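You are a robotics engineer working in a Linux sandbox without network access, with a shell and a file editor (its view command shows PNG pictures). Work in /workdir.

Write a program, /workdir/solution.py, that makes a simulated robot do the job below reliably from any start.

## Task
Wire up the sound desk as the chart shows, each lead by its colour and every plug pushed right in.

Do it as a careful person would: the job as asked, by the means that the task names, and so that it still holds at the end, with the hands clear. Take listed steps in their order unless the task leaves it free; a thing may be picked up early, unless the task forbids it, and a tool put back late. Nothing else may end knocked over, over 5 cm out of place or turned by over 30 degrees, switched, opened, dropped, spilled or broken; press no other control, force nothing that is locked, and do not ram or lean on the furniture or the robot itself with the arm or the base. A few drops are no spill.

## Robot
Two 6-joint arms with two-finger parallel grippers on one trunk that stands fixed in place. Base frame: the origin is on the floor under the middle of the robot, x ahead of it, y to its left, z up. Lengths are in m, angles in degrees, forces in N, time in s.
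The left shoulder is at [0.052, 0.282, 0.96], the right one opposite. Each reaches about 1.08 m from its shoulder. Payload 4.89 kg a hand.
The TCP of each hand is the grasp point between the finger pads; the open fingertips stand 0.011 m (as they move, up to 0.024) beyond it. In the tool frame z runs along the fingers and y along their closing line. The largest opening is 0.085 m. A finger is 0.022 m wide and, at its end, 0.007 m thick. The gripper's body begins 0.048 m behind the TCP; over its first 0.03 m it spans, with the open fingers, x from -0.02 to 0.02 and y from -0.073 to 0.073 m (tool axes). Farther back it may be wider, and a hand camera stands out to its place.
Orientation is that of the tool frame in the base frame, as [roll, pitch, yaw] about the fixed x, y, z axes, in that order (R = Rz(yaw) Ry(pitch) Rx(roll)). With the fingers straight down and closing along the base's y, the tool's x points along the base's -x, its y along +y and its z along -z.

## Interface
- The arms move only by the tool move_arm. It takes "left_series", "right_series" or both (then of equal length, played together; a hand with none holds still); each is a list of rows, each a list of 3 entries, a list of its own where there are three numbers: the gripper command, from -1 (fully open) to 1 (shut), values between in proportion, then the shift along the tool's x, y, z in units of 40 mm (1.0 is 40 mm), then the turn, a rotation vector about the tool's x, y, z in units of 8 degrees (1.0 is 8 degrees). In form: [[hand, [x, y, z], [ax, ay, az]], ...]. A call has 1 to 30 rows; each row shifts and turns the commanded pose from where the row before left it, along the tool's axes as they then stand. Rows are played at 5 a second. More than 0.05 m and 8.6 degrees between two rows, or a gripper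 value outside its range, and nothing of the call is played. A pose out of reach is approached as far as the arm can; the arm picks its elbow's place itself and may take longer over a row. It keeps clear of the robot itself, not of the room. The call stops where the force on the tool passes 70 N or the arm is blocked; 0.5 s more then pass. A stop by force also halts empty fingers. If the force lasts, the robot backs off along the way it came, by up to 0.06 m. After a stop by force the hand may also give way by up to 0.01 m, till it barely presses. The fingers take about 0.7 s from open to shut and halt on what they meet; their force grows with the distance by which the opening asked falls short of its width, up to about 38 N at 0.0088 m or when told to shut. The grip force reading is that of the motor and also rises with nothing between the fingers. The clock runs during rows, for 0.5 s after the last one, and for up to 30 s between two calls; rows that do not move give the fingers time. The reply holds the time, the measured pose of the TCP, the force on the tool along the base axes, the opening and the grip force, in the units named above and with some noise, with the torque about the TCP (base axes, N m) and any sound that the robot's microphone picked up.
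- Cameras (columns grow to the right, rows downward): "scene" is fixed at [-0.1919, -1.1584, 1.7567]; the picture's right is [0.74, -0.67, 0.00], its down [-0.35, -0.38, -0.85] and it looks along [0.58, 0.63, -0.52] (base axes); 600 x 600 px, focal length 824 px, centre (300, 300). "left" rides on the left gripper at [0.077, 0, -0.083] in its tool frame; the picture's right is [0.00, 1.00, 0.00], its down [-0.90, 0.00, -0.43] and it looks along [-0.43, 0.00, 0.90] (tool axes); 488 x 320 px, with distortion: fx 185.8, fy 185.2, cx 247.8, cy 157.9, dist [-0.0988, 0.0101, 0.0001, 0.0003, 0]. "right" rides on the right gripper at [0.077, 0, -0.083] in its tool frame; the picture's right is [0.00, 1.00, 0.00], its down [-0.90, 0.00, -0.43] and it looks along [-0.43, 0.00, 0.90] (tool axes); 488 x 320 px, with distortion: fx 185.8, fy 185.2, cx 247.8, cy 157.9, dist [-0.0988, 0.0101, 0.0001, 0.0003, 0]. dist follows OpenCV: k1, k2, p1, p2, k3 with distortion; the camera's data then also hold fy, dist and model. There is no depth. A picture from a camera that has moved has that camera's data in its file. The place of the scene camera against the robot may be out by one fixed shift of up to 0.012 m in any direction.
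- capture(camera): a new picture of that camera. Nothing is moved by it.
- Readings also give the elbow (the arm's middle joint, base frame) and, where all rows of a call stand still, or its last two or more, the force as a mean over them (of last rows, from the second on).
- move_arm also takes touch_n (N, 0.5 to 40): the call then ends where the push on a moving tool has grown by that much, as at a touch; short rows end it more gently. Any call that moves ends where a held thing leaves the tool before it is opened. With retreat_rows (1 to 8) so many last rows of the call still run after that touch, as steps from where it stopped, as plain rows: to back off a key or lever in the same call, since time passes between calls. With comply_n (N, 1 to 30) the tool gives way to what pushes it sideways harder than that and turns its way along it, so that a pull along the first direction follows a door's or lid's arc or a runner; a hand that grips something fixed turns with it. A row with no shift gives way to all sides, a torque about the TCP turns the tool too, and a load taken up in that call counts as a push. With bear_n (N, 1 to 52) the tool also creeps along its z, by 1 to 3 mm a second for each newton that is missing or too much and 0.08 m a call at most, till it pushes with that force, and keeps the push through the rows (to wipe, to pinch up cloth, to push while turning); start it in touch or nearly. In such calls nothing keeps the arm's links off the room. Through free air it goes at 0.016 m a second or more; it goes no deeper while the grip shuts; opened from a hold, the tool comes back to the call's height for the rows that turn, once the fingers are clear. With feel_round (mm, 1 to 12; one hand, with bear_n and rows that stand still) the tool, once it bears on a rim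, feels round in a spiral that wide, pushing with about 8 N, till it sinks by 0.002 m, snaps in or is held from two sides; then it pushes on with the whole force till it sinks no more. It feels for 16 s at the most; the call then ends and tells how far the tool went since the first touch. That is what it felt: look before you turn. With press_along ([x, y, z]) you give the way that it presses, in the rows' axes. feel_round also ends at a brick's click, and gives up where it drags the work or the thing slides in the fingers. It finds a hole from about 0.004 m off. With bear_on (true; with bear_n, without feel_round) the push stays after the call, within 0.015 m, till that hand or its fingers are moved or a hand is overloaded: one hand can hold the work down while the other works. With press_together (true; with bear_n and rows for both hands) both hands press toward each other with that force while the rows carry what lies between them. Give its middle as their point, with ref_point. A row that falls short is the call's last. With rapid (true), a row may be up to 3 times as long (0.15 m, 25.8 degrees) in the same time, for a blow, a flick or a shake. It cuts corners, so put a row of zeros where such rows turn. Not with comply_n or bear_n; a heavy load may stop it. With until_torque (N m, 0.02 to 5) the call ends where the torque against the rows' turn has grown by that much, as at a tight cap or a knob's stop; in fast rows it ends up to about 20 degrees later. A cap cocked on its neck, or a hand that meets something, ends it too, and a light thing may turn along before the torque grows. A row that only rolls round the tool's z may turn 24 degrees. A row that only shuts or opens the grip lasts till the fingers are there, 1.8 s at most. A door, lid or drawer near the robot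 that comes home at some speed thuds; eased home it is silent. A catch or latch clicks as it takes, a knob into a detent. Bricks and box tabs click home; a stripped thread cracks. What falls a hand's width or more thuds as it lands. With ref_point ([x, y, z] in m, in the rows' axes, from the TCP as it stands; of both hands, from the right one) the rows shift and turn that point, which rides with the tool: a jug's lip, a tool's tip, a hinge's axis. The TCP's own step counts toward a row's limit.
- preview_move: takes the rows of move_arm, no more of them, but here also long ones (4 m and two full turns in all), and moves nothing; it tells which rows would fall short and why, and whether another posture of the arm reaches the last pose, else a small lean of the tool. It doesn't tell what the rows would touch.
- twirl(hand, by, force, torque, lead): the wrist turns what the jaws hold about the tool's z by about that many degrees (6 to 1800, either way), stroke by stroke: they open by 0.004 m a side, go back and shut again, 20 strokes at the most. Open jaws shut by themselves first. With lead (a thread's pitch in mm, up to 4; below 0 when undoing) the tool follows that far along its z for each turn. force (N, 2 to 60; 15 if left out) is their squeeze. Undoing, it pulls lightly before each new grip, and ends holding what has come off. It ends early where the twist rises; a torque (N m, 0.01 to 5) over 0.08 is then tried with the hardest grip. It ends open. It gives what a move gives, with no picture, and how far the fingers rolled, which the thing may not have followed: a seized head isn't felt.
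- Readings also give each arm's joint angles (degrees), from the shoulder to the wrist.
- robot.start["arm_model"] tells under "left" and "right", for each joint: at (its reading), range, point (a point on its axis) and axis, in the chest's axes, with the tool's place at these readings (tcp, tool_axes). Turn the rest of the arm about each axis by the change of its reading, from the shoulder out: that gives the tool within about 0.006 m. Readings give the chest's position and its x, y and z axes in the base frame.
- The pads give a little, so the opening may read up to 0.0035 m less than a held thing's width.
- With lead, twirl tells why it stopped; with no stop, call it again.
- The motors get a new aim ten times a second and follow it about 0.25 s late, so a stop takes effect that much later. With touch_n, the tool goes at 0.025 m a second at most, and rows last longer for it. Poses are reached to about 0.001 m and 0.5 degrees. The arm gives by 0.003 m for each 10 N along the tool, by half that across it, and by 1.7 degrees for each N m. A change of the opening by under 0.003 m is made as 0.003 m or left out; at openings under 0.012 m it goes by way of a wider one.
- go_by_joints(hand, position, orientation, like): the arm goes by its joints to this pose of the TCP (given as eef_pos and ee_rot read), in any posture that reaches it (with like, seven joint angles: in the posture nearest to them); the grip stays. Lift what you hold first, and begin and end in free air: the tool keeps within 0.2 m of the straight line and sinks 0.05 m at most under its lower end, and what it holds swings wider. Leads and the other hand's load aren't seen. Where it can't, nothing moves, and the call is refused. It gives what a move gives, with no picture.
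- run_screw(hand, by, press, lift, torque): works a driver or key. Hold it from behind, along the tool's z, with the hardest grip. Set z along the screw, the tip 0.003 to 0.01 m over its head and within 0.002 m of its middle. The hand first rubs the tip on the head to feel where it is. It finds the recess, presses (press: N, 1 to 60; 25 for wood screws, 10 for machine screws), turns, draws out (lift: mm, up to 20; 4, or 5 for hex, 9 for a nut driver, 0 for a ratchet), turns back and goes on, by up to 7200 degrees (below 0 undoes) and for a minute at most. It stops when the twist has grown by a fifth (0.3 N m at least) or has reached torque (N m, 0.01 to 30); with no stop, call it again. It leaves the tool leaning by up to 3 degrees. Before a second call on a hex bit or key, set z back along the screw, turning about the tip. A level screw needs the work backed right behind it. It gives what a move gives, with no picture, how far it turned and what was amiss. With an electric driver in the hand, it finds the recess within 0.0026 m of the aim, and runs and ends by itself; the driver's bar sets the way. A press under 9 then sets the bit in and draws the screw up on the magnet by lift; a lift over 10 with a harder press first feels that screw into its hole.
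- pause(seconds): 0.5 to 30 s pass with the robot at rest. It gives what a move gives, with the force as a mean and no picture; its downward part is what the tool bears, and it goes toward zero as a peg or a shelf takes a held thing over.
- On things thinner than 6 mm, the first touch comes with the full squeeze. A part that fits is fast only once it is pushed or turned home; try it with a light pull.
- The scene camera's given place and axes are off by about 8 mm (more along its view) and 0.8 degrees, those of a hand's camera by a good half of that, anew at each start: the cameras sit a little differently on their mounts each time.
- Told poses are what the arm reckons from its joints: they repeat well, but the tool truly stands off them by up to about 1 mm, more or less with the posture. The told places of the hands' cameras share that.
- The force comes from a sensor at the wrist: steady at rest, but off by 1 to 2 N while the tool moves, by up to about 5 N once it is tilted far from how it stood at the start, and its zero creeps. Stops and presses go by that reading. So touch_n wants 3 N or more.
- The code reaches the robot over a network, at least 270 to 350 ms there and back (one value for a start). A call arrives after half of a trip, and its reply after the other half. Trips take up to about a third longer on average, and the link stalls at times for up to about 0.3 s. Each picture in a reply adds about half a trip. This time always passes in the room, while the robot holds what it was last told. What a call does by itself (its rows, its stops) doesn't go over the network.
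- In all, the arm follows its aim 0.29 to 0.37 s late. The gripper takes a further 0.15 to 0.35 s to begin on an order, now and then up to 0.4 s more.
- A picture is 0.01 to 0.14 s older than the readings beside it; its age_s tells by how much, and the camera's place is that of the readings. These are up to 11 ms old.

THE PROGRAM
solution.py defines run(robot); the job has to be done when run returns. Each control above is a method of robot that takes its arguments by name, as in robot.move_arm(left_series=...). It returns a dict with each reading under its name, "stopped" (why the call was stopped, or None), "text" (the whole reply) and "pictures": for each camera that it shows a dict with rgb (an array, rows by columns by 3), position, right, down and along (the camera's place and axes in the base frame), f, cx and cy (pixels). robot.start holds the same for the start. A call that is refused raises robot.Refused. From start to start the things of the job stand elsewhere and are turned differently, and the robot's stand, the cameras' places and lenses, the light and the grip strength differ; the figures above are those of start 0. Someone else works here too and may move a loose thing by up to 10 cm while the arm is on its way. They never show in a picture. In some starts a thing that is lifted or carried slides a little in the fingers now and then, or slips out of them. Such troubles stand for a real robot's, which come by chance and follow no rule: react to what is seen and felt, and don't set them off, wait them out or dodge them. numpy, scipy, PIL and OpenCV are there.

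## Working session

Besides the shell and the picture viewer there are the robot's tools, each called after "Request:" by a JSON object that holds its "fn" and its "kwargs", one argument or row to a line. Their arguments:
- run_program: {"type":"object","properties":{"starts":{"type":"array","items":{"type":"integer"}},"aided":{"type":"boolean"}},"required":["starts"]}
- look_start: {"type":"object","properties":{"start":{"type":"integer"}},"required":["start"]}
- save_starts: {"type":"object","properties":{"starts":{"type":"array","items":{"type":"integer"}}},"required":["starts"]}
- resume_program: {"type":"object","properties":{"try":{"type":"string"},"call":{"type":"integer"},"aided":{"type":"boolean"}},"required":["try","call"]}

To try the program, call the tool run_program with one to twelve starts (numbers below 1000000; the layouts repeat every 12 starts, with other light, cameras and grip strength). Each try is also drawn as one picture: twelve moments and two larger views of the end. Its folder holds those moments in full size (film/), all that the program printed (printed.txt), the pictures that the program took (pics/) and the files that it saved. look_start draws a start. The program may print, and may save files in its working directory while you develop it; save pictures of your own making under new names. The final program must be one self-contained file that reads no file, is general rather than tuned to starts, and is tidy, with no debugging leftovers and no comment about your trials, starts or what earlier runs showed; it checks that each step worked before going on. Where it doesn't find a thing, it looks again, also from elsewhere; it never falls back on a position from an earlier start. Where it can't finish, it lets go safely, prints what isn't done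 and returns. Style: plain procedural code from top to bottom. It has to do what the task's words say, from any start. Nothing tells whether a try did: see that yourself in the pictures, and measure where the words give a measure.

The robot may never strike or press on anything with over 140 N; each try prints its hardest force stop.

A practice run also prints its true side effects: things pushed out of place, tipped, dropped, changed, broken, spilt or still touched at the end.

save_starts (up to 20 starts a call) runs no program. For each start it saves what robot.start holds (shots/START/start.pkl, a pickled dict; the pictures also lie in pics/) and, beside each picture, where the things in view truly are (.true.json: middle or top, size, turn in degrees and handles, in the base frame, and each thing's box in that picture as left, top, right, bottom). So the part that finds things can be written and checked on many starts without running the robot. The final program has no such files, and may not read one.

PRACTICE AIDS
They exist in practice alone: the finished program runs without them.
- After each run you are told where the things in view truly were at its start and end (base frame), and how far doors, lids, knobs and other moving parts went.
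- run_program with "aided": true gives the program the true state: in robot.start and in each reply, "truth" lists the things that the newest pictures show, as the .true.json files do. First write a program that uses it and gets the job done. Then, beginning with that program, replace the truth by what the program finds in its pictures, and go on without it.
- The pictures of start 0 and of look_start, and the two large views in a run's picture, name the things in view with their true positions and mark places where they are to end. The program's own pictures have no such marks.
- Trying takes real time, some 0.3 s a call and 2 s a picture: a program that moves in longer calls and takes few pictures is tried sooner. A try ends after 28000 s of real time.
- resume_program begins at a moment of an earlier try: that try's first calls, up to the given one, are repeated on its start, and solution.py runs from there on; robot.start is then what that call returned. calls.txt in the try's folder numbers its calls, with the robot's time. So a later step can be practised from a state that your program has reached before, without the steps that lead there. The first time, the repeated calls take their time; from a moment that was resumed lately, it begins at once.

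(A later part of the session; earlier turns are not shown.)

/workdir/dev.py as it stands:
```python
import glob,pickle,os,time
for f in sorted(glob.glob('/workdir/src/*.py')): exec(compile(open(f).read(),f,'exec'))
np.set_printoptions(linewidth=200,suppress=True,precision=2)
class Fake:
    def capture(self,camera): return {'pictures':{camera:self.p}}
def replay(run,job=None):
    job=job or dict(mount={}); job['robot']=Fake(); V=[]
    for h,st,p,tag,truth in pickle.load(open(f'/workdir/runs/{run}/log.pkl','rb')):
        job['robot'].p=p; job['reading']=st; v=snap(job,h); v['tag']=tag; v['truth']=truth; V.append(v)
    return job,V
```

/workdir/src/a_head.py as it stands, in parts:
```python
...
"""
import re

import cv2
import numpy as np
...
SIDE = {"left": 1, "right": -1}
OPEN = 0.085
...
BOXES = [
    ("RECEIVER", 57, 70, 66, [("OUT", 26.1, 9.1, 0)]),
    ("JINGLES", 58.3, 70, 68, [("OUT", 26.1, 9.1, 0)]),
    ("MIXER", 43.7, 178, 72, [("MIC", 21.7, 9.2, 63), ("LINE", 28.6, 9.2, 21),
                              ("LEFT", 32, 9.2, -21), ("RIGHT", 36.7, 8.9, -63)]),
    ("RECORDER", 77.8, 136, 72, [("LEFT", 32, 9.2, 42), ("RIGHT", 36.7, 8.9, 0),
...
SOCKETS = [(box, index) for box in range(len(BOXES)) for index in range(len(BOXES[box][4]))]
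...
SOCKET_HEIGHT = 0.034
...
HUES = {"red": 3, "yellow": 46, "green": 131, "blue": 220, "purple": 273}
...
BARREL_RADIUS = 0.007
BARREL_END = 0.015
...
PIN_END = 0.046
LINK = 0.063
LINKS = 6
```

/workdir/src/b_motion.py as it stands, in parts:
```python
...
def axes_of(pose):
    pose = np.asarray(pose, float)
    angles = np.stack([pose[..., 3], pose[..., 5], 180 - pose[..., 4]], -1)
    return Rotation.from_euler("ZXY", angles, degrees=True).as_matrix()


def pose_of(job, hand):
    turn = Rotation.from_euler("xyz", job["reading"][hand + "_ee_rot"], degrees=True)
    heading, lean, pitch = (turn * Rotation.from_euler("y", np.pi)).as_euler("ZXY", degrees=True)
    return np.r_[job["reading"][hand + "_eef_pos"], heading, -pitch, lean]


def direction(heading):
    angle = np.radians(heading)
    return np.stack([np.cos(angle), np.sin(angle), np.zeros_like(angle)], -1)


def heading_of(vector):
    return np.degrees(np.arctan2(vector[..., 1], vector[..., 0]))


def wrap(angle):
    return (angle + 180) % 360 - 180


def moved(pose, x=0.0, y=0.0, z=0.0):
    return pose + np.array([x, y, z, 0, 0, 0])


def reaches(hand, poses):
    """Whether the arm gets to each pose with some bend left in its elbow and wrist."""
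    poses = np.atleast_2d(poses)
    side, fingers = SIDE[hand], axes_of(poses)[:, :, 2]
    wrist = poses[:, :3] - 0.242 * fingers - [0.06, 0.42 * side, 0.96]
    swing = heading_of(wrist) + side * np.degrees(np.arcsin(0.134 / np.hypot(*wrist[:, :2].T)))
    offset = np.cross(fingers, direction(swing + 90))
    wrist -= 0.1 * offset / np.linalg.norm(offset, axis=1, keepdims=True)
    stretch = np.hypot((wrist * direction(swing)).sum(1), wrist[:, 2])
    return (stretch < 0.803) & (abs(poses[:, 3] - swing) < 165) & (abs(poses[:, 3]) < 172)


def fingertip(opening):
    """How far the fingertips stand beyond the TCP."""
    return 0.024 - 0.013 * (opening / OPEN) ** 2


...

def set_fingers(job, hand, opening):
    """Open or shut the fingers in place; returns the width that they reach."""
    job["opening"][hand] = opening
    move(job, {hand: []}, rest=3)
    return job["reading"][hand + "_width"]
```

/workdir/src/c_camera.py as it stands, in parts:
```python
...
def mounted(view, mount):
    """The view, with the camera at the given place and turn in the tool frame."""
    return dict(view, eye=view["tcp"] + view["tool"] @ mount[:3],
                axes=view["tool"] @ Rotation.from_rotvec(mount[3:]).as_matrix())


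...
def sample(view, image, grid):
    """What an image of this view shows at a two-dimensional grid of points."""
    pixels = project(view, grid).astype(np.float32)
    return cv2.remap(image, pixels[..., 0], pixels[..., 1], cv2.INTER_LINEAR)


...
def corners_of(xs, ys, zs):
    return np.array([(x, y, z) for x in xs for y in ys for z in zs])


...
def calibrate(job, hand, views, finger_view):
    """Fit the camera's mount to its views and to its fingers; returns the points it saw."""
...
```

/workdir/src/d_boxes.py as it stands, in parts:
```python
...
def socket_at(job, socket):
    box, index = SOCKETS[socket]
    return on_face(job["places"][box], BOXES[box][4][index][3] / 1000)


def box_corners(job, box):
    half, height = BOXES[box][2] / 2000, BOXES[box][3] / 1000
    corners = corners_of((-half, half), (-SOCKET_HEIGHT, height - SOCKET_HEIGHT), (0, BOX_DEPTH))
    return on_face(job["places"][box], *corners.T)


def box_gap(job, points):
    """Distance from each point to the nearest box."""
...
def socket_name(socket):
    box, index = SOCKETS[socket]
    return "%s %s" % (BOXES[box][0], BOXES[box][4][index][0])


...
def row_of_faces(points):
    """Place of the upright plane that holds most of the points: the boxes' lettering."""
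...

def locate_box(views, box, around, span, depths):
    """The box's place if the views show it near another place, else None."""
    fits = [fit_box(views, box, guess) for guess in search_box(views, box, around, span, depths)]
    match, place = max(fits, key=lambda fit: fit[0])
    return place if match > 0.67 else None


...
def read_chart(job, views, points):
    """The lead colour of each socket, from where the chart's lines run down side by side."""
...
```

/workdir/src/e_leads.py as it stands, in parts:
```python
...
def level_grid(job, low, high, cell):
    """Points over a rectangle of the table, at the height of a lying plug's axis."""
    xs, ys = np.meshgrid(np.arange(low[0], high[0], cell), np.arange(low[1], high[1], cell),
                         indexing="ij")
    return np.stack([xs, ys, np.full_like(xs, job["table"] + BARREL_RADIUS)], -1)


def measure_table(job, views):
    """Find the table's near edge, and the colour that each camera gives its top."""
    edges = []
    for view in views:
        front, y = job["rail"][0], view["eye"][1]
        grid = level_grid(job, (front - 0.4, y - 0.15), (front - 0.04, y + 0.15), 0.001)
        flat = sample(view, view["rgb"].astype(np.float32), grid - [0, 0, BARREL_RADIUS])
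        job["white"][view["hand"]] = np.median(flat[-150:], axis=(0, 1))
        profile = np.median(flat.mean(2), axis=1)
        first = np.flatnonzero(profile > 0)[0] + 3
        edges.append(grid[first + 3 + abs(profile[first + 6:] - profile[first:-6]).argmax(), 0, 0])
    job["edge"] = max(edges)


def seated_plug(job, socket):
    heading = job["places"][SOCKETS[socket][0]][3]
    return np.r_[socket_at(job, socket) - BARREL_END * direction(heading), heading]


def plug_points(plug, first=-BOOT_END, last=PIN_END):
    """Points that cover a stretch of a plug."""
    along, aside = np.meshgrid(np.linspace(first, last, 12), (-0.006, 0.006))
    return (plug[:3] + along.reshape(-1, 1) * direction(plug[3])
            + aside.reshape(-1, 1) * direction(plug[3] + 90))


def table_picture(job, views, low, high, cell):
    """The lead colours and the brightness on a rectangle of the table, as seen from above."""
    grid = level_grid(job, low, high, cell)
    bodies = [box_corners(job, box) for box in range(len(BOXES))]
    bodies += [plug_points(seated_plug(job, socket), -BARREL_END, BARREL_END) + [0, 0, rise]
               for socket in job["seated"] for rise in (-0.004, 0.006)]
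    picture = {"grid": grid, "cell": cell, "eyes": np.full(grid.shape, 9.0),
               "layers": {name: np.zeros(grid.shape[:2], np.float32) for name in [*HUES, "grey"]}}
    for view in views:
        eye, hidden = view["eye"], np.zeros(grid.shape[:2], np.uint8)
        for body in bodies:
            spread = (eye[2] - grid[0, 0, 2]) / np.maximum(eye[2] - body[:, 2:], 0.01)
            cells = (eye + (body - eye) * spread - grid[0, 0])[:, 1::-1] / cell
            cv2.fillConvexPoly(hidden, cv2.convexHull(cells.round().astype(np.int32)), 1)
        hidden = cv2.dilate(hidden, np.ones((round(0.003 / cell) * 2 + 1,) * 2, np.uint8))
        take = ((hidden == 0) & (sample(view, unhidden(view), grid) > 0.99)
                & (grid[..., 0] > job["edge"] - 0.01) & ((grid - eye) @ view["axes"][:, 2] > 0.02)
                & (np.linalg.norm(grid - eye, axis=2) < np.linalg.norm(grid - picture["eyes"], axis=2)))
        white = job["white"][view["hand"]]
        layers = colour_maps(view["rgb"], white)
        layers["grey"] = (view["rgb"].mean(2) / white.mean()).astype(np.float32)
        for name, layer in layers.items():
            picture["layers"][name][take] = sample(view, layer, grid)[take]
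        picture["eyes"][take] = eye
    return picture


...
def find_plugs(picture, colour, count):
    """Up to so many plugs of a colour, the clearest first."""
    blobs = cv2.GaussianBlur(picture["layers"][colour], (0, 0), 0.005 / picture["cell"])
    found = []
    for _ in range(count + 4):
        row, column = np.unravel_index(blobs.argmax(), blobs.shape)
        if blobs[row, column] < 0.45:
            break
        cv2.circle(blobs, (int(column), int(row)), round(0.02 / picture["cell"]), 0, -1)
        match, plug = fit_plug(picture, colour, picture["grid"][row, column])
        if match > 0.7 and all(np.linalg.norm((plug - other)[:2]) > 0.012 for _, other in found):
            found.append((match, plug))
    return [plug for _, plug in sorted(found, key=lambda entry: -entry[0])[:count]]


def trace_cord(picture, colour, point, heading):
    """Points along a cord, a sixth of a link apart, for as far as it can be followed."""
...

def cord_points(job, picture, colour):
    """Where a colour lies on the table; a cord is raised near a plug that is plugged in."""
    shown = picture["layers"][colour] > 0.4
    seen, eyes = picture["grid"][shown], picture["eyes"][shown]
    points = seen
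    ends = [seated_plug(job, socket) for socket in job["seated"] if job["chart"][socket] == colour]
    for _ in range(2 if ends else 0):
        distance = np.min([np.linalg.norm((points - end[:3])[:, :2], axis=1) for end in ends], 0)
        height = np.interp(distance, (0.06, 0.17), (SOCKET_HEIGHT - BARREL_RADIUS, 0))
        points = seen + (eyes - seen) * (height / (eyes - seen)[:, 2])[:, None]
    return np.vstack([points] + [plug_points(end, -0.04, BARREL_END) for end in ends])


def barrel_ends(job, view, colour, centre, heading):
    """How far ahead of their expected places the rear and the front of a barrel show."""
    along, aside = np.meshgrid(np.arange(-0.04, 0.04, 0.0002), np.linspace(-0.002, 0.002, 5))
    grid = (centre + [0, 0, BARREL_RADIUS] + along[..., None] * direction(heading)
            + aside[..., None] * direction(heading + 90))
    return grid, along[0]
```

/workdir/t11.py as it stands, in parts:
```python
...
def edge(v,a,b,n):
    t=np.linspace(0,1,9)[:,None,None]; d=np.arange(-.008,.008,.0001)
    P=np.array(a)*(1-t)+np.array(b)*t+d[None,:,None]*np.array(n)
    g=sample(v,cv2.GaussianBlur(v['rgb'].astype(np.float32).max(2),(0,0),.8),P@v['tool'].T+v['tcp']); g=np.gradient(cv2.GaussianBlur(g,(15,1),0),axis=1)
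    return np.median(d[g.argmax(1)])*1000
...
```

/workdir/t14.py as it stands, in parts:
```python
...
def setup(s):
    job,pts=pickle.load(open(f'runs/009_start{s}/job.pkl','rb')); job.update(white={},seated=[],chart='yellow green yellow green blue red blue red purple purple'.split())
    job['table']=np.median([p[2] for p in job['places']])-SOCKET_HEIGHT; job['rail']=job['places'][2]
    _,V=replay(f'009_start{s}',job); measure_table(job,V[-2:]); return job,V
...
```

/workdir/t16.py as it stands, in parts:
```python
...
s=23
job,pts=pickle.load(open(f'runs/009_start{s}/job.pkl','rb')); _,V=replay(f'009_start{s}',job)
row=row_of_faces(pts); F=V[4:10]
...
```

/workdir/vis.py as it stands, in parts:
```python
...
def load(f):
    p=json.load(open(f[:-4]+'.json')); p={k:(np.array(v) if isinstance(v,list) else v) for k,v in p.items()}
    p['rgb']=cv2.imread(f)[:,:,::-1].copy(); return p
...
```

```bash
cd /workdir && python - <<'EOF'
p='src/e_leads.py'; s=open(p).read()
a=s.index('def measure_table'); b=s.index('def seated_plug')
s=s[:a]+'''def table_border(view, start, heading):
    """Where the table's top ends, going from a point on it along a heading."""
    far, aside = np.meshgrid(np.arange(0, 0.6, 0.001), np.linspace(-0.12, 0.12, 41))
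    grid = start + far[..., None] * direction(heading) + aside[..., None] * direction(heading + 90)
    profile = np.percentile(sample(view, view["rgb"].mean(2), grid), 70, axis=0)
    profile = profile[:np.flatnonzero(profile > 0)[-1] - 10]
    drop = profile[:-6] - profile[6:]
    return grid[20, 3 + drop.argmax() if drop.max() > 0.1 * np.median(profile) else len(drop)]


def measure_table(job, views):
    """Find the table's near edge and its sides, and the colour that each camera gives its top."""
    fronts, sides = [], []
    for view in views:
        start = np.array([job["rail"][0] - 0.15, view["eye"][1], job["table"]])
        fronts.append(table_border(view, start, 180)[0])
        sides.append(table_border(view, start, 90 * SIDE[view["hand"]])[1])
        top = sample(view, view["rgb"], level_grid(job, start - 0.1, start + 0.1, 0.002))
        job["white"][view["hand"]] = np.median(top, axis=(0, 1))
    job["low"] = np.array([max(fronts), min(sides)])
    job["high"] = np.array([job["rail"][0] + 0.2, max(sides)])


def table_margin(job, points):
    """How far each point lies inside the table's edges."""
    return np.minimum(points[..., :2] - job["low"], job["high"] - points[..., :2]).min(-1)


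'''+s[b:]
s=s.replace('''(grid[..., 0] > job["edge"] - 0.01)''','''(table_margin(job, grid) > 0.002)''')
s=s[:s.index('def cord_points')]+'''def cord_points(job, picture, colour):
    """Where a colour lies on the table; a cord is raised near a plug that is plugged in."""
    _, patches, sizes, _ = cv2.connectedComponentsWithStats(
        (picture["layers"][colour] > 0.3).astype(np.uint8))
    shown = (patches > 0) & (sizes[patches, cv2.CC_STAT_AREA] * picture["cell"] ** 2 > 2e-5)
    seen, eyes = picture["grid"][shown], picture["eyes"][shown]
    points = seen
    ends = [seated_plug(job, socket) for socket in job["seated"] if job["chart"][socket] == colour]
    for _ in range(2 if ends else 0):
        distance = np.min([np.linalg.norm((points - end[:3])[:, :2], axis=1) for end in ends], 0)
        height = np.interp(distance, (0.06, 0.17), (SOCKET_HEIGHT - BARREL_RADIUS, 0))
        points = seen + (eyes - seen) * (height / (eyes - seen)[:, 2])[:, None]
    return np.vstack([points] + [plug_points(end, -0.04, BARREL_END) for end in ends])


def sockets_of(job, colour):
    """The filled and the empty sockets that the chart gives to a colour."""
    sockets = [socket for socket in range(len(SOCKETS)) if job["chart"][socket] == colour]
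    return ([socket for socket in sockets if socket in job["seated"]],
            [socket for socket in sockets if socket not in job["seated"]])


def leads_in(job, picture):
    """For each colour, its loose plugs and all points that its lead covers."""
    leads = {}
    for colour in HUES:
        plugs = find_plugs(picture, colour, len(sockets_of(job, colour)[1]))
        points = [cord_points(job, picture, colour)] + [plug_points(plug) for plug in plugs]
        leads[colour] = {"plugs": plugs, "points": np.vstack(points)}
    return leads
'''
s=s.replace("for _ in range(count + 4):","for _ in range(4 * count):")
open(p,'w').write(s)
EOF
cat > src/f_plan.py <<'EOF'


# ---------------------------------------------------------------- choosing the next step
# A grip is a plug, or a point of a cord with the cord's heading there. A step names the hand
# and its grip, the socket or the spot that this goes to, and, if the whole lead is to be
# lifted, the resting place of its other plug.

def plug_pose(plug, tilt=GRIP_TILT):
    """The pose in which the fingertips hold a plug by its barrel."""
    pose = np.r_[plug, tilt, 0]
    pose[:3] += axes_of(pose) @ [0.0024, 0, -0.0196]
    return pose


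def grip_pose(step, grip):
    return plug_pose(grip) if step["is_plug"] else np.r_[grip + [0, 0, 0.0165, 0], 0, 0]


def hanging_pose(job, point):
    """The pose in which a lead hangs from its plug, with the other pin on the table at a point."""
    return np.r_[point[0] + HANGING_BEHIND, point[1], job["table"] + HANGING_LENGTH, 0, 50, 0]


def landing_of(rest):
    """Where the pin of a hanging plug has to come down for that plug to come to rest there."""
    return rest[:3] + PIN_END * direction(rest[3])


def reaches_socket(job, hand, socket):
    return reaches(hand, moved(plug_pose(seated_plug(job, socket)), x=-0.012))[0]


def hand_points(pose):
    """Points that outline the gripper and its camera, with the fingers ready to grip."""
    sections = [(0.011, 0.019, 0.017), (0.017, 0.044, -0.027), (0.02, 0.05, -0.041),
                (0.038, 0.038, -0.072), (0.045, 0.045, -0.18)]
    rings = [corners_of(np.linspace(-x, x, 5), np.linspace(-y, y, 7), (z,)) for x, y, z in sections]
    outline = np.vstack([*np.linspace(rings[:-1], rings[1:], 5).reshape(-1, 35, 3),
                         corners_of((0.05, 0.105), (-0.03, 0, 0.03), (-0.06,))])
    return pose[:3] + outline @ axes_of(pose).T


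def other_leads(leads, colours):
    return np.vstack([lead["points"] for colour, lead in leads.items() if colour not in colours]
                     + [np.zeros((1, 3))])


def finger_room(job, leads, step):
    """The gap between the gripper and all that it is not meant to take hold of."""
    grip, own = step["grip"], leads[step["colour"]]["points"]
    along, aside = (abs((own - grip[:3]) @ direction(grip[3] + turn)) for turn in (0, 90))
    things = np.vstack([own[(aside > 0.012) | (along > 0.05)], other_leads(leads, [step["colour"]])])
    hand = hand_points(grip_pose(step, grip))
    return min(cKDTree(things).query(hand)[0].min(), box_gap(job, hand).min())


def spot_cost(job, clutter, plug):
    """How bad a place is for a plug to lie in: near other leads, the boxes or an edge."""
    points = plug_points(plug)
    room = min(clutter.query(points)[0].min(), box_gap(job, points).min() - 0.04)
    margin = table_margin(job, points).min()
    return 4 * max(1 - room / 0.06, 0) ** 2 + 8 * max(1 - margin / 0.06, 0) ** 2


def beside(job, socket, other, angle, distance):
    """A lying plug in front of a socket, towards the side of its lead's other socket."""
    seat = seated_plug(job, socket)
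    heading = wrap(180 - angle * np.sign(socket_at(job, other)[1] - seat[1]))
    return np.r_[seat[:2] + distance * direction(heading)[:2], job["table"] + BARREL_RADIUS, heading]


def can_finish(job, plug, socket):
    return any(reaches(hand, plug_pose(plug))[0] and reaches_socket(job, hand, socket)
               for hand in SIDE)


def first_ends(job, clutter, colour, hand):
    """The ways in which a hand can lay out a loose lead and plug in the end that it holds."""
    for socket, other in permutations(sockets_of(job, colour)[1]):
        for angle in range(45, 80, 5):
            rest = beside(job, socket, other, angle, LAID_LENGTH)
            if (reaches_socket(job, hand, socket) and can_finish(job, rest, other)
                    and reaches(hand, hanging_pose(job, landing_of(rest)))[0]):
                yield {"cost": spot_cost(job, clutter, rest), "socket": socket, "rest": rest}


def hand_overs(job, clutter, colour, hand):
    """The ways in which a hand can lay out a loose lead for the other hand to plug in."""
    partner = partner_of(hand)
    later = min((way["cost"] for way in first_ends(job, clutter, colour, partner)), default=9)
    for x in job["low"][0] + np.arange(0.05, 0.2, 0.02):
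        for y in np.arange(-0.15, 0.16, 0.05):
            spot = np.array([x, y, job["table"] + BARREL_RADIUS, 90 * SIDE[partner]])
            rest = np.r_[spot[:3] - LINKS * LINK * direction(spot[3]), -spot[3]]
            if (reaches(hand, [plug_pose(spot), hanging_pose(job, landing_of(rest))]).all()
                    and reaches(partner, plug_pose(spot))[0]):
                cost = spot_cost(job, clutter, spot) + spot_cost(job, clutter, rest) / 2
                yield {"cost": 1 + later + cost + abs(y), "spot": spot, "rest": rest}


def shifts(job, clutter, step):
    """The ways of moving a grip to the free table, nearer to where its plug can be plugged in."""
    filled, empty = sockets_of(job, step["colour"])
    grip, slack = step["grip"], LAID_LENGTH - step["from_plug"]
    if filled:
        spots = [beside(job, filled[0], empty[0], angle, share * slack)
                 for angle in range(-70, 80, 10) for share in (0.7, 0.85, 1)]
    else:
        spots = [np.array([job["low"][0] + x, grip[1] + y, grip[2], grip[3]])
                 for x in (0.07, 0.1, 0.13) for y in (-0.1, -0.05, 0, 0.05, 0.1)]
    for spot in spots:
        if reaches(step["hand"], grip_pose(step, spot))[0]:
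            useless = filled and not can_finish(job, spot, empty[0])
            way = np.linalg.norm((spot - grip)[:2])
            yield {"cost": 6 + spot_cost(job, clutter, spot) + 3 * bool(useless) + 2 * (way < 0.04)
                   + way + 10 * step["from_plug"], "spot": spot}


def grips_of(job, picture, leads, colour):
    """The loose plugs of a lead and places on its cord, each with its distance from the plug."""
    grips, filled = [], sockets_of(job, colour)[0]
    ends = [(plug, False) for plug in leads[colour]["plugs"]]
    for plug, seated in ends or [(seated_plug(job, socket), True) for socket in filled]:
        start = np.r_[plug[:2], job["table"] + BARREL_RADIUS] - LINK / 3 * direction(plug[3])
        cord = trace_cord(picture, colour, start, plug[3] + 180)
        grips += [] if seated else [(plug, 0)]
        for index in range(15 if seated else 3, min(len(cord) - 1, 33 if seated else 16), 2):
            length = (index + 2) * LINK / 6
            heading = heading_of(cord[index - 1] - cord[index + 1]) + 180 * seated
            grips.append((np.r_[cord[index], wrap(heading)],
                          LINKS * LINK - length if seated else length))
    return grips


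def overlay_cost(job, leads, step):
    """How near to a grip another lead lies across this one, and would be lifted with it."""
    colour = step["colour"]
    own = leads[colour]["points"]
    crossed = own[cKDTree(other_leads(leads, [colour])[:, :2]).query(own[:, :2])[0] < 0.005]
    if colour == job["uppermost"] or len(crossed) == 0:
        return 0
    return 6 * max(1 - np.linalg.norm(crossed - step["grip"][:3], axis=1).min() / 0.2, 0)


def steps_for(job, picture, leads, colour):
    """Every step that can be taken with a lead, each with a cost."""
    filled, empty = sockets_of(job, colour)
    clutter = cKDTree(other_leads(leads, [colour]))
    for (grip, from_plug), hand in product(grips_of(job, picture, leads, colour), SIDE):
        step = {"colour": colour, "hand": hand, "grip": grip, "from_plug": from_plug,
                "is_plug": from_plug == 0, "socket": None, "rest": None}
        room = finger_room(job, leads, step)
        if room < LEAST_ROOM or not reaches(hand, grip_pose(step, grip))[0]:
            continue
        cost = 2 * max(1 - room / 0.012, 0) + 10 * (grip[0] - job["low"][0]) * (not filled)
        cost += 3 * sum(failed["colour"] == colour and failed["hand"] == hand
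                        and np.linalg.norm((failed["grip"] - grip)[:2]) < 0.02
                        for failed in job["failed"])
        if step["is_plug"] and not filled:
            cost += overlay_cost(job, leads, step)
            ways = [*first_ends(job, clutter, colour, hand), *hand_overs(job, clutter, colour, hand)]
        elif step["is_plug"] and reaches_socket(job, hand, empty[0]):
            ways = [{"cost": abs(grip[1] - 0.2 * SIDE[hand]), "socket": empty[0]}]
        else:
            ways = shifts(job, clutter, step)
        for way in ways:
            yield {**step, **way, "cost": cost + way["cost"]}


def choose_step(job, picture):
    """The cheapest step; a lead that has been begun is finished before another is touched."""
    leads = leads_in(job, picture)
    steps = [dict(step, cost=step["cost"] + 8 * (colour != job["uppermost"]))
             for colour in HUES if sockets_of(job, colour)[1]
             for step in steps_for(job, picture, leads, colour)]
    return min(steps, key=lambda step: step["cost"], default=None)
EOF
cat > src/g_actions.py <<'EOF'


# ---------------------------------------------------------------- looking

def parked(job, hand):
    return np.array([0.55, 0.45 * SIDE[hand], job["table"] + 0.28, 0, 0, 0])


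def go_over(job, hand, pose):
    """Go to a pose from above, clear of the boxes, while the other hand makes room."""
    now, partner = pose_of(job, hand), partner_of(hand)
    height = max(pose[2], job["table"] + 0.19)
    path = [moved(now, z=max(height - now[2], 0)), moved(pose, z=height - pose[2]), pose]
    go(job, {hand: path, partner: [parked(job, partner)]}, rest=2)


def look_with_both(job, x, left, right, z, heading, tilt):
    """Views of both cameras, the right hand's heading being the left one's mirrored."""
    go(job, {"left": [np.array([x, left, z, heading, tilt, 0])],
             "right": [np.array([x, right, z, -heading, tilt, 0])]}, rest=2)
    return [snap(job, hand) for hand in SIDE]


def look_down(job, doubts):
    """Views of the whole table; after each doubt they are taken from somewhere else."""
    back, apart = ((0, 0.25), (0.08, 0.38), (0.04, 0.15))[doubts % 3]
    left, right = (side * np.clip(apart + side * job["rail"][1], 0.15, 0.42) for side in (1, -1))
    job["opening"] = {hand: 0 for hand in SIDE}
    return look_with_both(job, job["rail"][0] - 0.11 - back, left, right, job["table"] + 0.23, 0, -6)


def survey(job, nudge):
    """Calibrate the cameras, and find the boxes, the chart and the table."""
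    job["opening"] = {hand: OPEN for hand in SIDE}
    fingers = look_with_both(job, 0.64 + nudge, 0.28, -0.28, 0.87, 0, 0)
    views = []
    for y in (0.28, 0.14, 0.0):
        views += look_with_both(job, 0.78 - abs(nudge), y + nudge, y + nudge - 0.28, 0.86, 0, 20)
    views += look_with_both(job, 0.8 - abs(nudge), 0.27, -0.27, 0.93 + nudge, -30, 35)
    views += look_with_both(job, 0.85 - abs(nudge), 0.14, -0.14, 0.97 + nudge, 0, 52)
    points = np.vstack([calibrate(job, hand, views[index::2], fingers[index])
                        for index, hand in enumerate(SIDE)])
    views = [mounted(view, job["mount"][view["hand"]]) for view in views]
    row = row_of_faces(points)
    job["places"] = [locate_box(views[:6], box, row, 0.42, np.arange(-0.04, 0.01, 0.004), 0.67)
                     for box in range(len(BOXES))]
    for box, place in enumerate(job["places"]):
        if place is None:
            raise RuntimeError("the %s is not found" % BOXES[box][0])
    job["rail"] = job["places"][2]
    job["table"] = np.median([place[2] for place in job["places"]]) - SOCKET_HEIGHT
    job["chart"] = read_chart(job, views[6:], points)
    if job["chart"] is None:
        raise RuntimeError("the chart cannot be read")
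    measure_table(job, look_down(job, 0))


def look_at_box(job, hand, box, y):
    """Measure a box afresh from close by, with the hand that is to work on it near that y."""
    job["opening"][hand] = OPEN
    place, views = job["places"][box], []
    for aside in (0.025, -0.025):
        pose = np.array([place[0] - 0.085, y + aside, job["table"] + 0.115, 0, 20, 0])
        go(job, {hand: [pose]}, rest=2) if views else go_over(job, hand, pose)
        views.append(snap(job, hand))
    found = locate_box(views, box, place, 0.008, np.arange(-0.008, 0.03, 0.003), 0.55)
    if found is None:
        found = locate_box(views, box, place, 0.12, np.arange(-0.1, 0.03, 0.004), 0.67)
    if found is None:
        raise RuntimeError("the %s is not seen where it stood" % BOXES[box][0])
    job["places"][box] = found


# ---------------------------------------------------------------- handling

def off_rail(job, box):
    """How far the more forward corner of a box's face stands ahead of the row."""
    return ((job["rail"][:3] - box_corners(job, box)) @ direction(job["rail"][3])).max()


def back_up(job, hand, box):
    """Slide a box back against the rail, which then holds it while a plug goes in."""
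    job["opening"][hand] = 0.03
    pose = np.r_[job["places"][box][:3], job["rail"][3], 20, 0]
    pose[:3] += axes_of(pose) @ [0.011, 0, -fingertip(0.03)]
    go_over(job, hand, along(pose, -0.012))
    move(job, {hand: [along(pose, off_rail(job, box) + 0.006)]}, step=0.003, touch_n=12)
    go(job, {hand: [along(pose, -0.012)]})


def pick_up(job, step):
    """Look at a grip from close by, and take hold of it."""
    hand, colour = step["hand"], step["colour"]
    job["opening"][hand] = GRIP_OPENING
    go_over(job, hand, moved(grip_pose(step, step["grip"]), z=0.07))
    picture = table_picture(job, [snap(job, hand)], step["grip"] - 0.09, step["grip"] + 0.09, 0.0007)
    leads = leads_in(job, picture)
    grips = leads[colour]["plugs"]
    if step["is_plug"]:
        grips = [plug - np.r_[CLOSE_LOOK_BIAS * direction(plug[3]), 0] for plug in grips]
    else:
        grips = [np.r_[point, step["grip"][3]] for point in nearby_middle(leads[colour], step)]
    grips = [grip for grip in grips if np.linalg.norm((grip - step["grip"])[:2]) < 0.015
             and abs(wrap(grip[3] - step["grip"][3])) < 25]
    if not grips:
        raise RuntimeError("the %s lead is not where it was seen" % colour)
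    step["grip"] = grips[0]
    if finger_room(job, leads, step) < LEAST_ROOM:
        raise RuntimeError("there is no room for the fingers at the %s lead" % colour)

    pose = grip_pose(step, step["grip"])
    go(job, {hand: [moved(pose, z=0.04), moved(pose, z=0.008)]}, step=0.02)
    move(job, {hand: [moved(pose, z=-0.006)]}, step=0.003, touch_n=3)
    height = pose_of(job, hand)[2] + 0.0008
    if height > pose[2] + 0.004:
        raise RuntimeError("the fingers came down on something at the %s lead" % colour)
    pose[2] = height
    go(job, {hand: [pose]})
    width = set_fingers(job, hand, 0)
    if not (0.012 < width < 0.0155 if step["is_plug"] else 0.001 < width < 0.006):
        raise RuntimeError("the fingers did not close on the %s lead alone" % colour)
    job["uppermost"] = colour


def nearby_middle(lead, step):
    near = np.linalg.norm((lead["points"] - step["grip"][:3])[:, :2], axis=1) < 0.012
    return [lead["points"][near].mean(0)] if near.any() else []


def carry(job, hand, waypoints, step=0.025):
    """Move what a hand holds, and check that it still holds it."""
    width = job["reading"][hand + "_width"]
    go(job, {hand: waypoints}, step=step)
    if job["reading"][hand + "_width"] < width - 0.003:
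        raise RuntimeError("the lead slipped out of the %s hand" % hand)


def lay_out(job, hand, rest, goal):
    """Lift a lead clear of all others, set its hanging plug down and lay it towards a goal."""
    now, landing = pose_of(job, hand), landing_of(rest)
    hanging = hanging_pose(job, landing)
    free = hanging_pose(job, [job["low"][0] + 0.11, now[1]])
    carry(job, hand, [moved(now, z=0.03), moved(free, z=0.03), moved(hanging, z=0.03)])
    carry(job, hand, [hanging], step=0.005)
    path = []
    for share in np.linspace(0.1, 1, 10):
        pose = hanging + share * (goal - hanging)
        pose[:2] = hanging[:2] + np.sin(share * np.pi / 2) * (goal - hanging)[:2]
        pose[2] = goal[2] + np.cos(share * np.pi / 2) * (hanging - goal)[2]
        path.append(pose)
    carry(job, hand, path)


def put_down(job, hand, pose):
    """Set what a hand holds on the table and let go of it."""
    carry(job, hand, [moved(pose, z=0.008)])
    move(job, {hand: [moved(pose, z=-0.004)]}, step=0.003, touch_n=3)
    set_fingers(job, hand, GRIP_OPENING)


def start_plug(job, hand, socket):
    """Slide the held plug half way into a socket, feeling about for the hole if need be."""
    home = plug_pose(seated_plug(job, socket))
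    for left, up in HOLE_SEARCH:
        aim = moved(home, y=left / 1000, z=up / 1000 + 0.001)
        for _ in range(2):
            carry(job, hand, [along(aim, -0.036)], step=0.015)
        move(job, {hand: [along(aim, -0.014)]}, step=0.002, touch_n=6)
        if (pose_of(job, hand) - aim)[:3] @ direction(aim[3]) > -0.022:
            return True
    return False


def push_home(job, hand, socket):
    """Push a plug that sits in its socket right in, with the fingertips behind its barrel."""
    seat = seated_plug(job, socket)
    home = along(np.r_[seat, 5, 0], -0.0265) + [0, 0, 0.014, 0, 0, 0]
    set_fingers(job, hand, 0.02)
    go(job, {hand: [along(home, -0.026)]}, step=0.015)
    set_fingers(job, hand, 0.0105)
    stopped = move(job, {hand: [along(home, 0.014)]}, step=0.002, touch_n=35)
    short = (home - pose_of(job, hand))[:3] @ direction(seat[3])
    clicked = "snap" in job["heard"]
    move(job, {hand: [along(home, -0.014)]}, step=0.01)
    set_fingers(job, hand, GRIP_OPENING)
    if not (clicked or stopped and abs(short) < 0.002):
        raise RuntimeError("the plug did not go home in %s" % socket_name(socket))


def take_step(job, step):
    hand, socket = step["hand"], step["socket"]
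    if socket is None:
        goal = moved(grip_pose(step, step["spot"]), z=0.03)
    else:
        box, y = SOCKETS[socket][0], socket_at(job, socket)[1]
        look_at_box(job, hand, box, y)
        if off_rail(job, box) > 0.003:
            back_up(job, hand, box)
            look_at_box(job, hand, box, y)
        goal = moved(along(plug_pose(seated_plug(job, socket)), -0.055), z=0.03)

    pick_up(job, step)
    if step["rest"] is None:
        now = pose_of(job, hand)
        carry(job, hand, [moved(now, z=goal[2] - now[2]), goal])
    else:
        lay_out(job, hand, step["rest"], goal)

    if socket is None:
        put_down(job, hand, grip_pose(step, step["spot"]))
    elif start_plug(job, hand, socket):
        push_home(job, hand, socket)
        job["seated"].append(socket)
    else:
        raise RuntimeError("the hole of %s was not found" % socket_name(socket))


def let_go(job, hand):
    """Put down what the hand may still hold, in front of the boxes, and lift the hand clear."""
    now = pose_of(job, hand)
    if job["opening"][hand] == 0 and job["reading"][hand + "_width"] > 0.001:
        if now[2] > job["table"] + 0.035:
            spot = np.r_[job["low"][0] + 0.15, now[1], job["table"] + BARREL_RADIUS, now[3]]
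            move(job, {hand: [moved(now, x=-0.04), moved(plug_pose(spot), z=0.02)]}, step=0.025)
            move(job, {hand: [moved(plug_pose(spot), z=-0.004)]}, step=0.003, touch_n=3)
    if job["opening"][hand] < GRIP_OPENING:
        set_fingers(job, hand, GRIP_OPENING)
    now = pose_of(job, hand)
    move(job, {hand: [moved(now, z=max(job["table"] + 0.19 - now[2], 0))]})
EOF
cat > src/h_run.py <<'EOF'


# ---------------------------------------------------------------- the job

def run(robot):
    job = {"robot": robot, "reading": robot.start, "opening": {hand: OPEN for hand in SIDE},
           "mount": {}, "white": {}, "seated": [], "failed": [], "uppermost": None}
    survey(job, 0)
    for box in range(len(BOXES)):
        if off_rail(job, box) > 0.003:
            hand = "left" if job["places"][box][1] > 0 else "right"
            back_up(job, hand, box)
            look_at_box(job, hand, box, job["places"][box][1])
            let_go(job, hand)
    doubts = 0
    for _ in range(24):
        if len(job["seated"]) == len(SOCKETS):
            break
        step = choose_step(job, table_picture(job, look_down(job, doubts), job["low"], job["high"], 0.0015))
        if step is None:
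            doubts += 1
            continue
        try:
            take_step(job, step)
        except RuntimeError as trouble:
            print(trouble)
            job["failed"].append(step)
        let_go(job, step["hand"])
    look_down(job, 0)
    move(job, {hand: [parked(job, hand)] for hand in SIDE})
EOF
python - <<'EOF'
import re
def sub(p,a,b):
    s=open(p).read(); assert a in s,(p,a); open(p,'w').write(s.replace(a,b))
sub('/workdir/src/a_head.py','import re\n','import re\nfrom itertools import permutations, product\n')
open('/workdir/src/a_head.py','a').write('''
# Handling: the hand's tilt and opening at a grip, the least gap to other things, how a lead
# hangs from a held plug and how far its plugs lie apart when it is laid out.
GRIP_TILT = 8
GRIP_OPENING = 0.024
LEAST_ROOM = 0.003
CLOSE_LOOK_BIAS = 0.0032
HANGING_LENGTH = 0.42
HANGING_BEHIND = 0.04
LAID_LENGTH = 0.34

# Where to try for a socket's hole, in mm to the left and up.
HOLE_SEARCH = [(0, 0), (0, 2.5), (0, -2.5), (2, 0), (-2, 0), (0, 5), (0, -5),
               (2, 2.5), (-2, 2.5), (2, -2.5), (-2, -2.5)]
''')
sub('/workdir/src/b_motion.py','def reaches(','''def along(pose, distance):
    return moved(pose, *distance * direction(pose[3]))


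def partner_of(hand):
    return "right" if hand == "left" else "left"


def reaches(''')
sub('/workdir/src/b_motion.py','def set_fingers(','''def go(job, paths, **options):
    """A move through free air, which nothing should stop."""
    stopped = move(job, paths, **options)
    if stopped:
        raise RuntimeError("a move was stopped: " + stopped)


def set_fingers(''')
sub('/workdir/src/d_boxes.py','def locate_box(views, box, around, span, depths):','def locate_box(views, box, around, span, depths, least):')
sub('/workdir/src/d_boxes.py','match > 0.67','match > least')
EOF
cat > dbg.py <<'EOF'


# ======== debug wrapper (not part of the final program)
import pickle, time, traceback
np.set_printoptions(linewidth=200, suppress=True, precision=3)
_LOG = open("log.txt", "w"); _DATA = []; _J = {}
def _log(*a):
    r = _J.get("job", {}).get("reading", {})
    print("%6.1f" % r.get("clock", 0), *a, file=_LOG, flush=True)
def _state(job): return {k: (list(v) if isinstance(v, list) else dict(v) if isinstance(v, dict) else v) for k, v in job.items() if k not in ("robot", "reading")}
class _Rob:
    def __init__(s, r): s.r = r; s.start = r.start; s.calls = 0
    def __getattr__(s, n): return getattr(s.r, n)
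    def move_arm(s, **k):
        s.calls += 1; return s.r.move_arm(**k)
    def capture(s, camera):
        s.calls += 1; r = s.r.capture(camera=camera); _J["truth"] = r.get("truth"); return r
_snap = snap
def snap(job, hand):
    v = _snap(job, hand); v["truth"] = _J["truth"]; v["call"] = job["robot"].calls
    _DATA.append(("view", _J.get("where"), dict(v, rgb=cv2.imencode(".png", v["rgb"])[1]), _state(job)))
    return v
_move = move
def move(job, paths, step=0.04, rest=0, **o):
    _J["job"] = job
    s = _move(job, paths, step, rest, **o); r = job["reading"]
    for h in list(paths)[:1]:
        p = pose_of(job, h); e = (p - paths[h][-1]) if len(paths[h]) else np.zeros(6)
        _log("  #%d" % job["robot"].calls, _J.get("where"), h[0], (p[:3] * 1000).round(1), p[3:].round(1), "err", (e[:3] * 1000).round(1), "F", r[h + "_contact_force"], "w", r[h + "_width"], o or "", job["heard"], (s or "")[:90])
        if "thud" in job["heard"] or (s and "touch_n" not in o): print("!", r["clock"], _J.get("where"), job["heard"], (s or "")[:120])
    return s
def _wrap(name, after=None):
    f = globals()[name]
    def g(*a, **k):
        old = _J.get("where"); _J["where"] = name; t = time.process_time()
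        try:
            r = f(*a, **k)
        except RuntimeError as e:
            _log("FAIL", name, e); raise
        finally:
            _J["where"] = old
        if after: after(a, r, time.process_time() - t)
        return r
    globals()[name] = g
def _chosen(a, s, t):
    _log("STEP", s and {k: (v.round(3).tolist() if isinstance(v, np.ndarray) else round(float(v), 2) if isinstance(v, float) else v) for k, v in s.items()}, "cpu %.1f" % t)
    _DATA.append(("step", None, s and dict(s), _state(a[0])))
    if _J.get("stop") and len(a[0]["seated"]) >= _J["stop"]: raise SystemExit
for _n in ("survey", "look_down", "back_up", "pick_up", "lay_out", "put_down", "start_plug", "push_home", "let_go", "take_step"): _wrap(_n)
_wrap("choose_step", _chosen)
_wrap("look_at_box", lambda a, r, t: _log("BOX", a[2], a[0]["places"][a[2]] * [1000, 1000, 1000, 1, 1], "cpu %.1f" % t))
_wrap("fit_box", lambda a, r, t: _J.get("where") == "look_at_box" and _log("    fit %.2f" % r[0]))
_run = run
def run(robot):
    try: _run(_Rob(robot))
    except SystemExit: pass
    except Exception: print(traceback.format_exc()[-900:])
    finally:
        j = _J["job"]; print("seated", len(j["seated"]), "steps", sum(d[0] == "step" for d in _DATA), "clock", j["reading"]["clock"])
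        pickle.dump(_DATA, open("data.pkl", "wb"))
EOF
cat > build.sh <<'EOF'
#!/bin/bash
# build.sh [dbg [extra.py]]
cd /workdir; cat src/*.py > solution.py
[ "$1" = dbg ] && cat dbg.py $2 >> solution.py
python -c "import ast;ast.parse(open('solution.py').read())"; wc -l solution.py
EOF
chmod +x build.sh; ./build.sh dbg
cat > t18.py <<'EOF'
from dev import *
for s in range(12,24):
    job,pts=pickle.load(open(f'runs/009_start{s}/job.pkl','rb')); job.update(white={},seated=[],failed=[],uppermost=None,chart='yellow green yellow green blue red blue red purple purple'.split())
    job['table']=np.median([p[2] for p in job['places']])-SOCKET_HEIGHT; job['rail']=job['places'][2]
    _,V=replay(f'009_start{s}',job); measure_table(job,V[-2:]); t=time.process_time()
    pic=table_picture(job,V[-2:],job['low'],job['high'],0.0015); st=choose_step(job,pic); t=time.process_time()-t
    L=leads_in(job,pic)
    print(s,job['low'].round(3).tolist(),job['high'].round(3).tolist(),[len(l['plugs']) for l in L.values()],[round(off_rail(job,b)*1000) for b in range(5)],st['colour'],st['hand'],st['grip'],st['socket'],st['rest'],round(st['cost'],1),round(t,1))
EOF
python t18.py
```

```text
1147 solution.py
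12 [0.581, -0.648] [1.065, 0.608] [2, 2, 2, 2, 2] [13, 1, 0, 0, 5] red right [  0.66  -0.33   0.75 -91.32] 5 [   0.68   -0.34    0.75 -120.  ] 8.8 1.6
13 [0.581, -0.647] [1.065, 0.608] [2, 2, 2, 2, 2] [-2, -2, 0, 2, 2] red right [ 0.6   0.01  0.75 91.34] 5 [   0.68   -0.34    0.75 -120.  ] 8.3 1.6
14 [0.581, -0.651] [1.065, 0.608] [2, 2, 2, 2, 2] [10, 2, 0, 0, 20] red right [ 0.63 -0.05  0.75 97.23] 5 [   0.68   -0.34    0.75 -120.  ] 8.5 1.4
15 [0.581, -0.548] [1.065, 0.708] [2, 2, 2, 2, 2] [-1, 0, 0, 1, 7] green left [  0.63   0.05   0.75 -92.75] 3 [  0.68   0.43   0.75 120.  ] 8.5 1.6
16 [0.582, -0.696] [1.065, 0.558] [2, 2, 2, 2, 2] [0, 0, 0, 0, 0] red right [  0.63  -0.43   0.75 -91.33] 5 [   0.68   -0.39    0.75 -120.  ] 8.5 1.5
17 [0.581, -0.652] [1.066, 0.609] [2, 2, 2, 2, 2] [12, 0, 0, 0, 0] red right [   0.62   -0.44    0.75 -103.26] 5 [   0.68   -0.34    0.75 -120.  ] 8.4 1.5
18 [0.58, -0.648] [1.065, 0.608] [2, 2, 2, 2, 2] [0, 0, 0, 1, 4] red right [ 0.73 -0.04  0.75 92.21] 5 [   0.76   -0.37    0.75 -105.  ] 9.7 1.6
19 [0.581, -0.648] [1.065, 0.609] [2, 2, 2, 2, 2] [1, 0, 0, 0, 7] green left [  0.67  -0.05   0.75 -96.09] 3 [  0.68   0.33   0.75 120.  ] 8.9 1.5
20 [0.581, -0.651] [1.065, 0.607] [2, 2, 2, 2, 2] [0, 1, 0, 0, 0] red right [   0.67   -0.48    0.75 -101.25] 5 [   0.68   -0.34    0.75 -120.  ] 8.9 1.4
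21 [0.581, -0.649] [1.066, 0.609] [2, 2, 2, 2, 2] [20, 0, 0, 0, 1] green left [  0.61  -0.01   0.75 -91.  ] 3 [  0.68   0.33   0.75 120.  ] 8.3 1.4
22 [0.582, -0.547] [1.065, 0.705] [2, 2, 2, 2, 2] [-1, -1, 0, 1, 0] green left [ 0.61  0.41  0.75 92.98] 3 [  0.68   0.43   0.75 120.  ] 8.2 1.5
23 [0.583, -0.748] [1.066, 0.507] [2, 2, 2, 2, 2] [22, -1, 0, 2, 2] green left [   0.62   -0.14    0.75 -102.29] 3 [  0.68   0.23   0.75 120.  ] 8.4 1.7
```

Request:
{"fn": "run_program", "kwargs": {
  "starts": [13],
  "aided": true
}}

```text
start 13: the program ran to its end; ended at 566 s after 265 calls; force stops 0; side effects: none; picture: runs/010_start13/film.png
truly, at the start (base frame, m): yellow lead middle [0.8, -0.255, 0.743]; yellow plug middle [0.805, -0.062, 0.747], turned -1.0 degrees; yellow plug middle [0.792, -0.448, 0.747], turned 178.0 degrees; green lead middle [0.652, 0.196, 0.743]; green plug middle [0.66, 0.389, 0.747], turned 1.0 degrees; green plug middle [0.644, 0.003, 0.747], turned 137.0 degrees; blue lead middle [0.83, 0.16, 0.743]; blue plug middle [0.823, 0.352, 0.747], turned -178.0 degrees; blue plug middle [0.839, -0.033, 0.747], turned 3.0 degrees; red lead middle [0.612, -0.166, 0.743]; red plug middle [0.605, 0.027, 0.747], turned 2.0 degrees; red plug middle [0.617, -0.359, 0.747], turned -179.0 degrees; purple lead middle [0.765, 0.123, 0.743]; purple plug middle [0.771, 0.316, 0.747], turned -1.0 degrees; purple plug middle [0.757, -0.07, 0.747], turned 177.0 degrees; wireless receiver middle [0.92, 0.23, 0.802], turned -90.0 degrees
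truly, at the end (base frame, m): yellow lead middle [0.753, -0.268, 0.743]; yellow plug middle [0.733, -0.078, 0.747], turned 19.0 degrees; yellow plug middle [0.799, -0.456, 0.747], turned -169.0 degrees; green lead middle [0.699, 0.095, 0.803]; green plug middle [0.842, 0.016, 0.76], turned -53.0 degrees; green plug middle [0.665, 0.167, 0.77], turned -109.0 degrees; blue lead middle [0.787, 0.173, 0.744]; blue plug middle [0.853, 0.355, 0.747], turned 166.0 degrees; blue plug middle [0.713, -0.005, 0.755], turned -76.0 degrees; red lead middle [0.647, -0.052, 0.77]; red plug middle [0.654, 0.082, 0.774], turned -84.0 degrees; red plug middle [0.739, -0.181, 0.774], turned -76.0 degrees; purple lead middle [0.736, 0.129, 0.743]; purple plug middle [0.772, 0.316, 0.747], turned 2.0 degrees; purple plug middle [0.668, -0.051, 0.747], turned 155.0 degrees; audio mixer middle [0.733, 0.119, 0.783], turned -111.0 degrees
the plug did not go home in RECORDER RIGHT
the plug did not go home in MIXER LINE
the plug did not go home in MIXER LINE
the MIXER is not seen where it stood
the green lead is not where it was seen
the MIXER is not seen where it stood
the green lead is not where it was seen
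the MIXER is not seen where it stood
the green lead is not where it was seen
the green lead is not where it was seen
the green lead is not where it was seen
the green lead is not where it was seen
the green lead is not where it was seen
the green lead is not where it was seen
the green lead is not where it was seen
the green lead is not where it was seen
the green lead is not where it was seen
the MIXER is not seen where it stood
the green lead is not where it was seen
the green lead is not where it was seen
the green lead is not where it was seen
the green lead is not where it was seen
seated 1 steps 24 clock 565.9
```

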